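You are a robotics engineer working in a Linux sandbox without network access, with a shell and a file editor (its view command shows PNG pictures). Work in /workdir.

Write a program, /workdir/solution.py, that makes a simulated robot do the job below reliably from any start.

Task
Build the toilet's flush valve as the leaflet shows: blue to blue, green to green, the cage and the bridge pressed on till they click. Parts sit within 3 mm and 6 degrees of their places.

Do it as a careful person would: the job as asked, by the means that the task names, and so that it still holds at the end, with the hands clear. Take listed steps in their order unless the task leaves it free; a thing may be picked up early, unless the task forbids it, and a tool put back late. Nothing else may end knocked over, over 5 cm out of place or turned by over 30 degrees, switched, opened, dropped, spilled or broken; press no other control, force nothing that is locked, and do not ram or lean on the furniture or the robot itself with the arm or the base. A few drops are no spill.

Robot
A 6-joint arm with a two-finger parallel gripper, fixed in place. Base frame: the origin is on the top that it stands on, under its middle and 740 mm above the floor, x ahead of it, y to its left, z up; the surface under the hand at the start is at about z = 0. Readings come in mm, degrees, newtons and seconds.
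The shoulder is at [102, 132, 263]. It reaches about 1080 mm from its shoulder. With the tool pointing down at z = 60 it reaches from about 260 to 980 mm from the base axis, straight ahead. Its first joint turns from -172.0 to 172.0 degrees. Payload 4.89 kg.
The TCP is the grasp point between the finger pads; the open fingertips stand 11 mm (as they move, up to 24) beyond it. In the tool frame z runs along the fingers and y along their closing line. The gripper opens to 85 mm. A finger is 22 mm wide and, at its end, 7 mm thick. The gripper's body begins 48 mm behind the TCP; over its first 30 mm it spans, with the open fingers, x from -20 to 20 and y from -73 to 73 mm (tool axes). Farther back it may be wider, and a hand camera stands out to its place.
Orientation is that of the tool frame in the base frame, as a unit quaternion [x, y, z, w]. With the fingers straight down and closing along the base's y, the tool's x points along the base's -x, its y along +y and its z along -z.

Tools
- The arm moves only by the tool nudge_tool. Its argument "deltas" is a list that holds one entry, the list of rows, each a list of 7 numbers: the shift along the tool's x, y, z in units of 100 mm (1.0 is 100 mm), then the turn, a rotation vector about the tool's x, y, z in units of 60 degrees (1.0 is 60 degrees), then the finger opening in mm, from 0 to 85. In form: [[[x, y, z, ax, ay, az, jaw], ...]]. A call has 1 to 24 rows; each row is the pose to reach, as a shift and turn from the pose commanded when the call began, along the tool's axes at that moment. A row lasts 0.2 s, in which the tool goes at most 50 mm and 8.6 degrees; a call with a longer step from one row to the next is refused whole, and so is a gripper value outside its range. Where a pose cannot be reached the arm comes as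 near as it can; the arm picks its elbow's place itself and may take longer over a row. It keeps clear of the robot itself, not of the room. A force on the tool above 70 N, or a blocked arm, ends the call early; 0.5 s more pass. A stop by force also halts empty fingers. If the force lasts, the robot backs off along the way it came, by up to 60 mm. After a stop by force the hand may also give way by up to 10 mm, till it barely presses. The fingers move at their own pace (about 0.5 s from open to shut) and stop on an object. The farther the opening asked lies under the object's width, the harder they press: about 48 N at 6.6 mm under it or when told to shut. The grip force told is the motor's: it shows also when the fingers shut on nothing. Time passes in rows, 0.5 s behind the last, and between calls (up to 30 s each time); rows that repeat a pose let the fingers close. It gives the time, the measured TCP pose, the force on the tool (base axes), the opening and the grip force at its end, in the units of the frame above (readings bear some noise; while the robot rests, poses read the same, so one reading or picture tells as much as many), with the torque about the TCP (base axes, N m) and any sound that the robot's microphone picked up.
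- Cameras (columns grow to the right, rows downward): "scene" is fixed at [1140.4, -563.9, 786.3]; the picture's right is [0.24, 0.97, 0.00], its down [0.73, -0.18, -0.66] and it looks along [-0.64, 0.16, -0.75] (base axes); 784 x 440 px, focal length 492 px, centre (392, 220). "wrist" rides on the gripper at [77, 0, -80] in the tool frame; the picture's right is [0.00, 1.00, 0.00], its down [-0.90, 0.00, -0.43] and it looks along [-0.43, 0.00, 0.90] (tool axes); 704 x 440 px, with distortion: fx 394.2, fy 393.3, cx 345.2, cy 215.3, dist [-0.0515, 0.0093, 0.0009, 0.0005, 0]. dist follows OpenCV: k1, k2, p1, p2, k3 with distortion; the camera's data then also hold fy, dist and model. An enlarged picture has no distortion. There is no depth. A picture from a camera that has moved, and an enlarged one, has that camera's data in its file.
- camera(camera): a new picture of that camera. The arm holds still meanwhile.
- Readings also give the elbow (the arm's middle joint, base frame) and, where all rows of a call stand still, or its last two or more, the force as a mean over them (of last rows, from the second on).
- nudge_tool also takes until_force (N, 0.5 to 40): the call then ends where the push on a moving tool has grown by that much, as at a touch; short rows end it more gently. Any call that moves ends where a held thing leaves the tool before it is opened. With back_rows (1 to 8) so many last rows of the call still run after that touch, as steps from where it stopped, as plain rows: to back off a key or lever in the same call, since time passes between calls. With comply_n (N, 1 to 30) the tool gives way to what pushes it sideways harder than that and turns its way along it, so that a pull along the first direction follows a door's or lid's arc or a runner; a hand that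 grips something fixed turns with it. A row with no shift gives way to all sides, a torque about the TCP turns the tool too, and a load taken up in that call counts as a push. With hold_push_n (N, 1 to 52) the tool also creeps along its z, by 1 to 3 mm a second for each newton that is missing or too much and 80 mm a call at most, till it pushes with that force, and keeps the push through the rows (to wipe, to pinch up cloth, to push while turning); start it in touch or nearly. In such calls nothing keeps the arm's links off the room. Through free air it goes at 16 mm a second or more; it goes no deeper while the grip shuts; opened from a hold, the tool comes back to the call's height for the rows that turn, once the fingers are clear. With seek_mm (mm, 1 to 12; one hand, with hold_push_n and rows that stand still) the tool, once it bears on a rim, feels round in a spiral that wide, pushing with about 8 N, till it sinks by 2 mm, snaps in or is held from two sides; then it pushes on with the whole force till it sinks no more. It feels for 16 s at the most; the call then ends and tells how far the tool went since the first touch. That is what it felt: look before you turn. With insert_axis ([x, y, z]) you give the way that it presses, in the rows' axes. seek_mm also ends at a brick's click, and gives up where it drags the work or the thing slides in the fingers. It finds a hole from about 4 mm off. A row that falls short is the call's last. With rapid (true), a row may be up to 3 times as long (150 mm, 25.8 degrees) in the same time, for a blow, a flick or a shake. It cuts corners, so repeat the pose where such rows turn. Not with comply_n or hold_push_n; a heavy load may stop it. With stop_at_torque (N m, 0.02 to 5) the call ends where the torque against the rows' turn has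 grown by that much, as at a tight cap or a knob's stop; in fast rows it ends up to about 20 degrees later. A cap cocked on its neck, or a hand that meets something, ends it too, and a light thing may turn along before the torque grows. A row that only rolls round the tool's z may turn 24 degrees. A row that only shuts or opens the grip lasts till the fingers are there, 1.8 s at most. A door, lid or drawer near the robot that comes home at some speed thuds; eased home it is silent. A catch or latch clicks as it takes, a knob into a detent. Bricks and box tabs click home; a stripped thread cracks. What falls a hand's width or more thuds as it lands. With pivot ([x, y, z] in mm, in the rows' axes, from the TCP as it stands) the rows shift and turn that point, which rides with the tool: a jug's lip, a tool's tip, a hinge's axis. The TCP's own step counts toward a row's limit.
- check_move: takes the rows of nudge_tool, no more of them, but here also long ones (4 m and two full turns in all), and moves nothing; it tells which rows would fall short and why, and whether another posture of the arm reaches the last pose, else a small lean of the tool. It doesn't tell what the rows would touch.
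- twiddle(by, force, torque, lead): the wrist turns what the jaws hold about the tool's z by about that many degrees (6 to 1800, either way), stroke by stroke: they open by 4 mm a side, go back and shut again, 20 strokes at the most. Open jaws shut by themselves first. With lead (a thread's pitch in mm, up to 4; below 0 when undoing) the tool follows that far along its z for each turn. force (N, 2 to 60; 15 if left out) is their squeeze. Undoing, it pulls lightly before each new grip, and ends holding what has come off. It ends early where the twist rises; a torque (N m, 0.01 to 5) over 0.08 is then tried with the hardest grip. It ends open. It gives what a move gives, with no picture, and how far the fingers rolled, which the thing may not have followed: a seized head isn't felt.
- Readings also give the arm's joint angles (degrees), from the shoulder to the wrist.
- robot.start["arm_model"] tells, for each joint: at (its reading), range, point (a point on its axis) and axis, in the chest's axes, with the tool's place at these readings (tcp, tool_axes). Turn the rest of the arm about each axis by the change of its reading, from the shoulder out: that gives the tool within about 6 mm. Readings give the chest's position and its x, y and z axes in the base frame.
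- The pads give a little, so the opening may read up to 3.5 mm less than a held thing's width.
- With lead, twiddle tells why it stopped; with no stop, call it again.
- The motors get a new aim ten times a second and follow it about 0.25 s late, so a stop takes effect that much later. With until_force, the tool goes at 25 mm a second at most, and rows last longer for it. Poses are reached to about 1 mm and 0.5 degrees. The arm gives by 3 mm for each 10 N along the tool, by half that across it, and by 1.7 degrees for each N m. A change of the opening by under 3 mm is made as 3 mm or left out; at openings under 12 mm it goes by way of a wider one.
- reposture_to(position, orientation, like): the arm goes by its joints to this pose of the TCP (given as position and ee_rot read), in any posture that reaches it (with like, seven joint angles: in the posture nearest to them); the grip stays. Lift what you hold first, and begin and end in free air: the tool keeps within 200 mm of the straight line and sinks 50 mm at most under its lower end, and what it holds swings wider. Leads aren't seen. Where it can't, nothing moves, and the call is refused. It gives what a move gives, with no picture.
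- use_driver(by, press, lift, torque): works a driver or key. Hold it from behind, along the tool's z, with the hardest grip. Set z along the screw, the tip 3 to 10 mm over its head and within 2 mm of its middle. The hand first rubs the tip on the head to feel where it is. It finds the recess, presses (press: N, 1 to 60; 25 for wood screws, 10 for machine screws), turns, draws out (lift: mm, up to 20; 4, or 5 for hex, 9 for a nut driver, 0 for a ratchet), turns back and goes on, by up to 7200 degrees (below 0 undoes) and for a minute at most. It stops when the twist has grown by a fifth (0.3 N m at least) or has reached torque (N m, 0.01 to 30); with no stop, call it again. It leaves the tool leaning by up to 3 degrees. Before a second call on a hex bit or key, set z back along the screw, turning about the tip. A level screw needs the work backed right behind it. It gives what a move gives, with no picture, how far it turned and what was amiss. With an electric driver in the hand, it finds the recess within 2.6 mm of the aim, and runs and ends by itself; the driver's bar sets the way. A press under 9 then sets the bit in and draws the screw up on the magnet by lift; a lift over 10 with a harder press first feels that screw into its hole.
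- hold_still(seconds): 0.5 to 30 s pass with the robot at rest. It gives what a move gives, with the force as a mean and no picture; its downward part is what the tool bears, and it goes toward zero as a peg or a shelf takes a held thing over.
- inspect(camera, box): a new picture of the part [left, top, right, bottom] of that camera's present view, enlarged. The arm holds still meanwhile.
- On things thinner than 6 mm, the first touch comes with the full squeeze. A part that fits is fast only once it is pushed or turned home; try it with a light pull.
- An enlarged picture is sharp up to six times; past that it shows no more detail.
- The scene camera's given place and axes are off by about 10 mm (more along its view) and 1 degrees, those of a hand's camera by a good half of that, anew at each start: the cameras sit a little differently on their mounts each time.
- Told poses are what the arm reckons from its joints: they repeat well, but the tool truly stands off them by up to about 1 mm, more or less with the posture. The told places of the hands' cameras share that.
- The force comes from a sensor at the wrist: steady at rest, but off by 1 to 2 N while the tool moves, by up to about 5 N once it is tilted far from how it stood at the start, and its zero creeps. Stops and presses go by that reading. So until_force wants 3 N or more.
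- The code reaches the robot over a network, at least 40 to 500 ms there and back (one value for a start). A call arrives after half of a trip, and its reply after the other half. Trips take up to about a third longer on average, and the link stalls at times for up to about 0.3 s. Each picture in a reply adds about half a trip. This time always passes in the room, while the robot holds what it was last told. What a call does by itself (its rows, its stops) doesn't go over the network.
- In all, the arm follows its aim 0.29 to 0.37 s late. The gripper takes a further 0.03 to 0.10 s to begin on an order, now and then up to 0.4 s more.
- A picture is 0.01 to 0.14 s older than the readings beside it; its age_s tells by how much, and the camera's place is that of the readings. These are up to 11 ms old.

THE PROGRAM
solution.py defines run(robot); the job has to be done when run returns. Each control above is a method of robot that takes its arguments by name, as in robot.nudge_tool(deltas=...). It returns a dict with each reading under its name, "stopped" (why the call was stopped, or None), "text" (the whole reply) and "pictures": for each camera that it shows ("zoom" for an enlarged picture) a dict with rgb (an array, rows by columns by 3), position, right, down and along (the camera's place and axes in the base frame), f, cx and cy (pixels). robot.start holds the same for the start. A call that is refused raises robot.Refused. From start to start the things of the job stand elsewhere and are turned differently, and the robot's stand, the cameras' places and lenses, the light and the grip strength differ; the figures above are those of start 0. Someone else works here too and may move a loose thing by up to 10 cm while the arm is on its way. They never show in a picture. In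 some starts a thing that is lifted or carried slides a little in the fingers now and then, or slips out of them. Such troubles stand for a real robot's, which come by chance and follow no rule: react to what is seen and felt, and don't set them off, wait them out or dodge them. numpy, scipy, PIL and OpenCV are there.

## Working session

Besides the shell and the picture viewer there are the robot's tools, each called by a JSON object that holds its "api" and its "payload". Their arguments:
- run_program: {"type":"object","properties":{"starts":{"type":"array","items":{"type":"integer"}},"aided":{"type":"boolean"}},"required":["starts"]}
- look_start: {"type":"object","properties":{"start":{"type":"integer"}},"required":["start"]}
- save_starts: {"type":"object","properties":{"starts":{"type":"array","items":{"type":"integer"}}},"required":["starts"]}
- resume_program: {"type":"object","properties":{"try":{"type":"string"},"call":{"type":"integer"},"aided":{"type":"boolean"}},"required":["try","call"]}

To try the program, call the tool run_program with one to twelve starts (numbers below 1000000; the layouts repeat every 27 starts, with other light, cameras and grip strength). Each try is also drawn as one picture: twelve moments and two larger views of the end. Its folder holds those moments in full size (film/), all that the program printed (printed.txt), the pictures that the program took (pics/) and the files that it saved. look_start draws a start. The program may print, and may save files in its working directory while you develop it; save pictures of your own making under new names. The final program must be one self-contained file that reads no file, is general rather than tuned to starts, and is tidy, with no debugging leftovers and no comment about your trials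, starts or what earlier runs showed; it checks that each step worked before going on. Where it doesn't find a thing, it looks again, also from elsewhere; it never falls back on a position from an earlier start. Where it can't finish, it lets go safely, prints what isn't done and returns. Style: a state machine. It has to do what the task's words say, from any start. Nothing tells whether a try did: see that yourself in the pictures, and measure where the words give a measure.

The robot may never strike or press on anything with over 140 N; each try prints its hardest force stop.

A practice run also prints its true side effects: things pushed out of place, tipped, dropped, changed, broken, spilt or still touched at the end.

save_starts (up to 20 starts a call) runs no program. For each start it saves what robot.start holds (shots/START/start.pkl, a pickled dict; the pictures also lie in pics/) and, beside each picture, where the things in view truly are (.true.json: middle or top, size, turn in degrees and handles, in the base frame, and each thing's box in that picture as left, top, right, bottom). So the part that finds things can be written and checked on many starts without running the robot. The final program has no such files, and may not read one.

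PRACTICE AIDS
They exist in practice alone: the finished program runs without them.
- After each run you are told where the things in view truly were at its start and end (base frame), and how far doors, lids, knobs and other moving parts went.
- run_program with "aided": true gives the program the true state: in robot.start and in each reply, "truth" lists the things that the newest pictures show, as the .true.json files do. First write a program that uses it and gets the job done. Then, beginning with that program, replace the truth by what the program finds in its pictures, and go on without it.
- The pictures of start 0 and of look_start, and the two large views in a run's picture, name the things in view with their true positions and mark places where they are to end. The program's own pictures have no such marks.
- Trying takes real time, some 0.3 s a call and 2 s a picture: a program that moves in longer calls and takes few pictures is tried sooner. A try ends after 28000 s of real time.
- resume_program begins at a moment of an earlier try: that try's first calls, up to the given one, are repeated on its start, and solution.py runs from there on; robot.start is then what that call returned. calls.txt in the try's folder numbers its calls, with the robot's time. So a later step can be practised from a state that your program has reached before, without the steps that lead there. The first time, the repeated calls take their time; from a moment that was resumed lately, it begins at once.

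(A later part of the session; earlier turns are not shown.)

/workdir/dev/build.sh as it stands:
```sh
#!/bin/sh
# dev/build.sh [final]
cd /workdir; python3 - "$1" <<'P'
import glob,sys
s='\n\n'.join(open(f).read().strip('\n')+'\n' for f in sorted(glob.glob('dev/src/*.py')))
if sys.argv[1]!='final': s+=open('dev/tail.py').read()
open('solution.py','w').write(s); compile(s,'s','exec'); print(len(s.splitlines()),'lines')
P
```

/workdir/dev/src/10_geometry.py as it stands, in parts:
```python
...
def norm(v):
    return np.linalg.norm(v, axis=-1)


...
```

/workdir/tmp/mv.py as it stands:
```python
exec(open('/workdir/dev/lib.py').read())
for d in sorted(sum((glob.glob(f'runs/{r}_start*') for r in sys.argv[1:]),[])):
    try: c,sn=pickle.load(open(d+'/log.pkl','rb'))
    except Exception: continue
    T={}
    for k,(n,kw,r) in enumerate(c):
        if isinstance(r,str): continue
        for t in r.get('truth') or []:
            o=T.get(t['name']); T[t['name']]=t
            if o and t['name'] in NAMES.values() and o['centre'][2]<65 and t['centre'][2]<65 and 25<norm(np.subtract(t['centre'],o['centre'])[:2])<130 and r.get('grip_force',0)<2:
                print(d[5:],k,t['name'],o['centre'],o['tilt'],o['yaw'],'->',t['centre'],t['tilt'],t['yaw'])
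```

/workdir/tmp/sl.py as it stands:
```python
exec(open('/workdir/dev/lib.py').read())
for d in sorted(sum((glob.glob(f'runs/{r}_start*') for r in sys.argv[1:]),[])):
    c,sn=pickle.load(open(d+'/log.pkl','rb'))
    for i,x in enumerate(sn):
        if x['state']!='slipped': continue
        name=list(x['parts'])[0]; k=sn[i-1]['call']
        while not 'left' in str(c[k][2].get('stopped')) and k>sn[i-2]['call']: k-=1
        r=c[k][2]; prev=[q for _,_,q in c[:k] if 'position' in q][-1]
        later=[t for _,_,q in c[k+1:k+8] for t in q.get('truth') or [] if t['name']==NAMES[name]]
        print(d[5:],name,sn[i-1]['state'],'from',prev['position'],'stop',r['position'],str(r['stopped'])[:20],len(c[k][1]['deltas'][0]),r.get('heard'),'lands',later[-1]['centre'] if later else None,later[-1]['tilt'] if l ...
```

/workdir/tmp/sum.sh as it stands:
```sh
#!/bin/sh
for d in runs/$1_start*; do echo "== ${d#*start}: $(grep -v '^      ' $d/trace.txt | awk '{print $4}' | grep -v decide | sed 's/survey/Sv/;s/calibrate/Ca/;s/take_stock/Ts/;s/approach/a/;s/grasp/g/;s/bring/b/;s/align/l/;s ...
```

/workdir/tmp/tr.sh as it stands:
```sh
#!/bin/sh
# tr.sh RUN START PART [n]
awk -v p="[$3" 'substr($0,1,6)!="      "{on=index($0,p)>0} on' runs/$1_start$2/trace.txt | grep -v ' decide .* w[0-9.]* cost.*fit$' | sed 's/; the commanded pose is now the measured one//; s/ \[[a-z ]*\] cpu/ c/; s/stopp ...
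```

{"api": "run_program", "payload": {"starts": [202,229,256,88], "aided": true}}

```text
start 202: the program ran to its end; ended at 598 s after 186 calls; force stops 0; side effects: none; picture: runs/023_start202/film.png
truly, at the start (base frame, mm): flush valve base middle [427.0, -353.0, 63.0], turned 85.0 degrees; valve seal middle [249.0, -306.0, 9.0], turned -82.0 degrees; overflow tube middle [147.0, -337.0, 42.0], turned 136.0 degrees; blue float middle [725.0, -350.0, 18.0], turned 0.0 degrees; green float middle [645.0, -350.0, 18.0], turned 0.0 degrees; large flush button middle [750.0, -194.0, 22.0], turned 163.0 degrees; small flush button middle [642.0, -288.0, 22.0], turned -129.0 degrees; valve cage middle [222.0, -240.0, 47.0], turned 9.0 degrees; button bridge middle [838.0, -213.0, 18.0], turned -82.0 degrees; valve top tray middle [685.0, -275.0, 11.0], turned 0.0 degrees; flush valve leaflet middle [450.0, -30.0, 133.0], turned 0.0 degrees
truly, at the end (base frame, mm): flush valve base middle [427.0, -353.0, 63.0], turned 85.0 degrees; valve seal middle [427.0, -352.0, 35.0], turned 144.0 degrees; overflow tube middle [426.0, -353.0, 64.0], turned 104.0 degrees; blue float middle [421.0, -410.0, 54.0], turned -61.0 degrees; green float middle [432.0, -295.0, 80.0], turned -18.0 degrees; large flush button middle [425.0, -373.0, 134.0], turned 176.0 degrees; small flush button middle [429.0, -333.0, 134.0], turned -170.0 degrees; valve cage middle [427.0, -353.0, 61.0], turned 58.0 degrees; button bridge middle [427.0, -353.0, 122.0], turned 85.0 degrees; flush valve leaflet middle [464.0, -41.0, 133.0], turned 1.0 degrees; valve body tray middle [182.0, -307.0, 9.0], turned 9.0 degrees; valve top tray middle [685.0, -275.0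, 11.0], turned 0.0 degrees
The valve is built.

start 229: the program ran to its end; ended at 561 s after 184 calls; force stops 0; side effects: none; picture: runs/023_start229/film.png
truly, at the start (base frame, mm): flush valve base middle [427.0, -353.0, 63.0], turned 85.0 degrees; valve seal middle [249.0, -306.0, 9.0], turned -82.0 degrees; overflow tube middle [147.0, -337.0, 42.0], turned 136.0 degrees; blue float middle [725.0, -350.0, 18.0], turned 0.0 degrees; green float middle [645.0, -350.0, 18.0], turned 0.0 degrees; large flush button middle [750.0, -194.0, 22.0], turned 163.0 degrees; small flush button middle [642.0, -288.0, 22.0], turned -129.0 degrees; valve cage middle [222.0, -240.0, 47.0], turned 9.0 degrees; button bridge middle [838.0, -213.0, 18.0], turned -82.0 degrees; flush valve leaflet middle [450.0, -30.0, 133.0], turned 0.0 degrees; iron middle [420.0, 365.0, 215.0], turned 90.0 degrees; ironing board middle [750.0, 320.0, -301.0], turned 180.0 degrees; pillowcase middle [788.0, 321.0, 140.0], its own corners [[1014.0, 466.0, 141.0], [592.0, 463.0, 140.0], [572.0, 190.0, 140.0], [995.0, 194.0, 140.0]], 100% lying open
truly, at the end (base frame, mm): flush valve base middle [427.0, -353.0, 63.0], turned 85.0 degrees; valve seal middle [427.0, -353.0, 35.0], turned -63.0 degrees; blue float middle [422.0, -410.0, 54.0], turned -61.0 degrees; green float middle [433.0, -295.0, 80.0], turned -10.0 degrees; large flush button middle [425.0, -373.0, 134.0], turned -129.0 degrees; small flush button middle [429.0, -333.0, 134.0], turned -170.0 degrees; valve cage middle [427.0, -353.0, 61.0], turned 88.0 degrees; button bridge middle [427.0, -353.0, 122.0], turned 84.0 degrees; flush valve leaflet middle [464.0, -40.0, 133.0], turned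 1.0 degrees; valve body tray middle [182.0, -307.0, 9.0], turned 9.0 degrees; valve top tray middle [685.0, -275.0, 11.0], turned 0.0 degrees
The valve is built.

start 256: the program ran to its end; ended at 646 s after 201 calls; force stops 0; side effects: none; picture: runs/023_start256/film.png
truly, at the start (base frame, mm): flush valve base middle [427.0, -353.0, 63.0], turned 85.0 degrees; valve seal middle [249.0, -306.0, 9.0], turned -82.0 degrees; overflow tube middle [147.0, -337.0, 42.0], turned 136.0 degrees; blue float middle [725.0, -350.0, 18.0], turned 0.0 degrees; green float middle [645.0, -350.0, 18.0], turned 0.0 degrees; large flush button middle [750.0, -194.0, 22.0], turned 163.0 degrees; small flush button middle [642.0, -288.0, 22.0], turned -129.0 degrees; valve cage middle [222.0, -240.0, 47.0], turned 9.0 degrees; button bridge middle [838.0, -213.0, 18.0], turned -82.0 degrees; pillowcase middle [788.0, 322.0, 140.0], its own corners [[1014.0, 467.0, 141.0], [592.0, 463.0, 140.0], [572.0, 191.0, 140.0], [995.0, 194.0, 140.0]], 100% lying open; ironing board middle [750.0, 320.0, -301.0], turned -180.0 degrees; flush valve leaflet middle [450.0, -30.0, 133.0], turned 0.0 degrees; tap grease tub middle [1010.0, -120.0, 20.0], turned -20.0 degrees; valve top tray middle [685.0, -275.0, 11.0], turned 0.0 degrees; iron middle [420.0, 357.0, 215.0], turned 90.0 degrees
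truly, at the end (base frame, mm): flush valve base middle [427.0, -353.0, 63.0], turned 85.0 degrees; valve seal middle [427.0, -352.0, 35.0], turned -58.0 degrees; overflow tube middle [427.0, -352.0, 64.0], turned 132.0 degrees; blue float middle [422.0, -411.0, 54.0], turned -79.0 degrees; green float middle [433.0, -295.0, 80.0], turned -8.0 degrees; large flush button middle [425.0, -372.0, 134.0], turned 5.0 degrees; small flush button middle [429.0, -333.0, 134.0], turned -170.0 degrees; valve cage middle [427.0, -353.0, 61.0], turned 77.0 degrees; button bridge middle [427.0, -353.0, 122.0], turned 85.0 degrees; flush valve leaflet middle [463.0, -40.0, 133.0], turned 1.0 degrees; valve body tray middle [182.0, -307.0, 9.0], turned 9.0 degrees; valve top tray middle [685.0, -275.0, 11.0], turned 0.0 degrees
truly, parts that move: iron heat dial turns from 0 (shut) to 270 (open) degrees: 0 at the start, 0 to 0 on the way, 0 at the end
The valve is built.

start 88: the program ran to its end; ended at 459 s after 154 calls; force stops 0; side effects: none; picture: runs/023_start88/film.png
truly, at the start (base frame, mm): flush valve base middle [280.0, -524.0, 63.0], turned 4.0 degrees; valve seal middle [254.0, -373.0, 9.0], turned -86.0 degrees; overflow tube middle [314.0, -257.0, 42.0], turned -57.0 degrees; blue float middle [257.0, -800.0, 18.0], turned 127.0 degrees; green float middle [322.0, -740.0, 18.0], turned -20.0 degrees; large flush button middle [315.0, -837.0, 26.0], turned -91.0 degrees; small flush button middle [390.0, -790.0, 22.0], turned -172.0 degrees; valve cage middle [364.0, -370.0, 47.0], turned -86.0 degrees; button bridge middle [493.0, -821.0, 27.0], turned -160.0 degrees; thread tape reel middle [462.0, 7.0, 23.0], turned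 -90.0 degrees; thread tape reel middle [460.0, 10.0, 8.0], turned -90.0 degrees; valve body tray middle [300.0, -325.0, 9.0], turned -86.0 degrees; flush valve leaflet middle [572.0, -534.0, 133.0], turned -90.0 degrees
truly, at the end (base frame, mm): flush valve base middle [280.0, -524.0, 63.0], turned 4.0 degrees; valve seal middle [280.0, -523.0, 35.0], turned -86.0 degrees; overflow tube middle [280.0, -524.0, 64.0], turned -50.0 degrees; blue float middle [221.0, -528.0, 54.0], turned 121.0 degrees; green float middle [337.0, -520.0, 80.0], turned -71.0 degrees; large flush button middle [260.0, -525.0, 134.0], turned -92.0 degrees; small flush button middle [299.0, -522.0, 134.0], turned 171.0 degrees; valve cage middle [280.0, -524.0, 61.0], turned -104.0 degrees; button bridge middle [280.0, -524.0, 122.0], turned 4.0 degrees; flush valve leaflet middle [572.0, -534.0, 133.0], turned -90.0 degrees; valve body tray middle [300.0, -325.0, 9.0], turned -86.0 degrees; valve top tray middle [321.0, -777.0, 11.0], turned -91.0 degrees
The valve is built.
```

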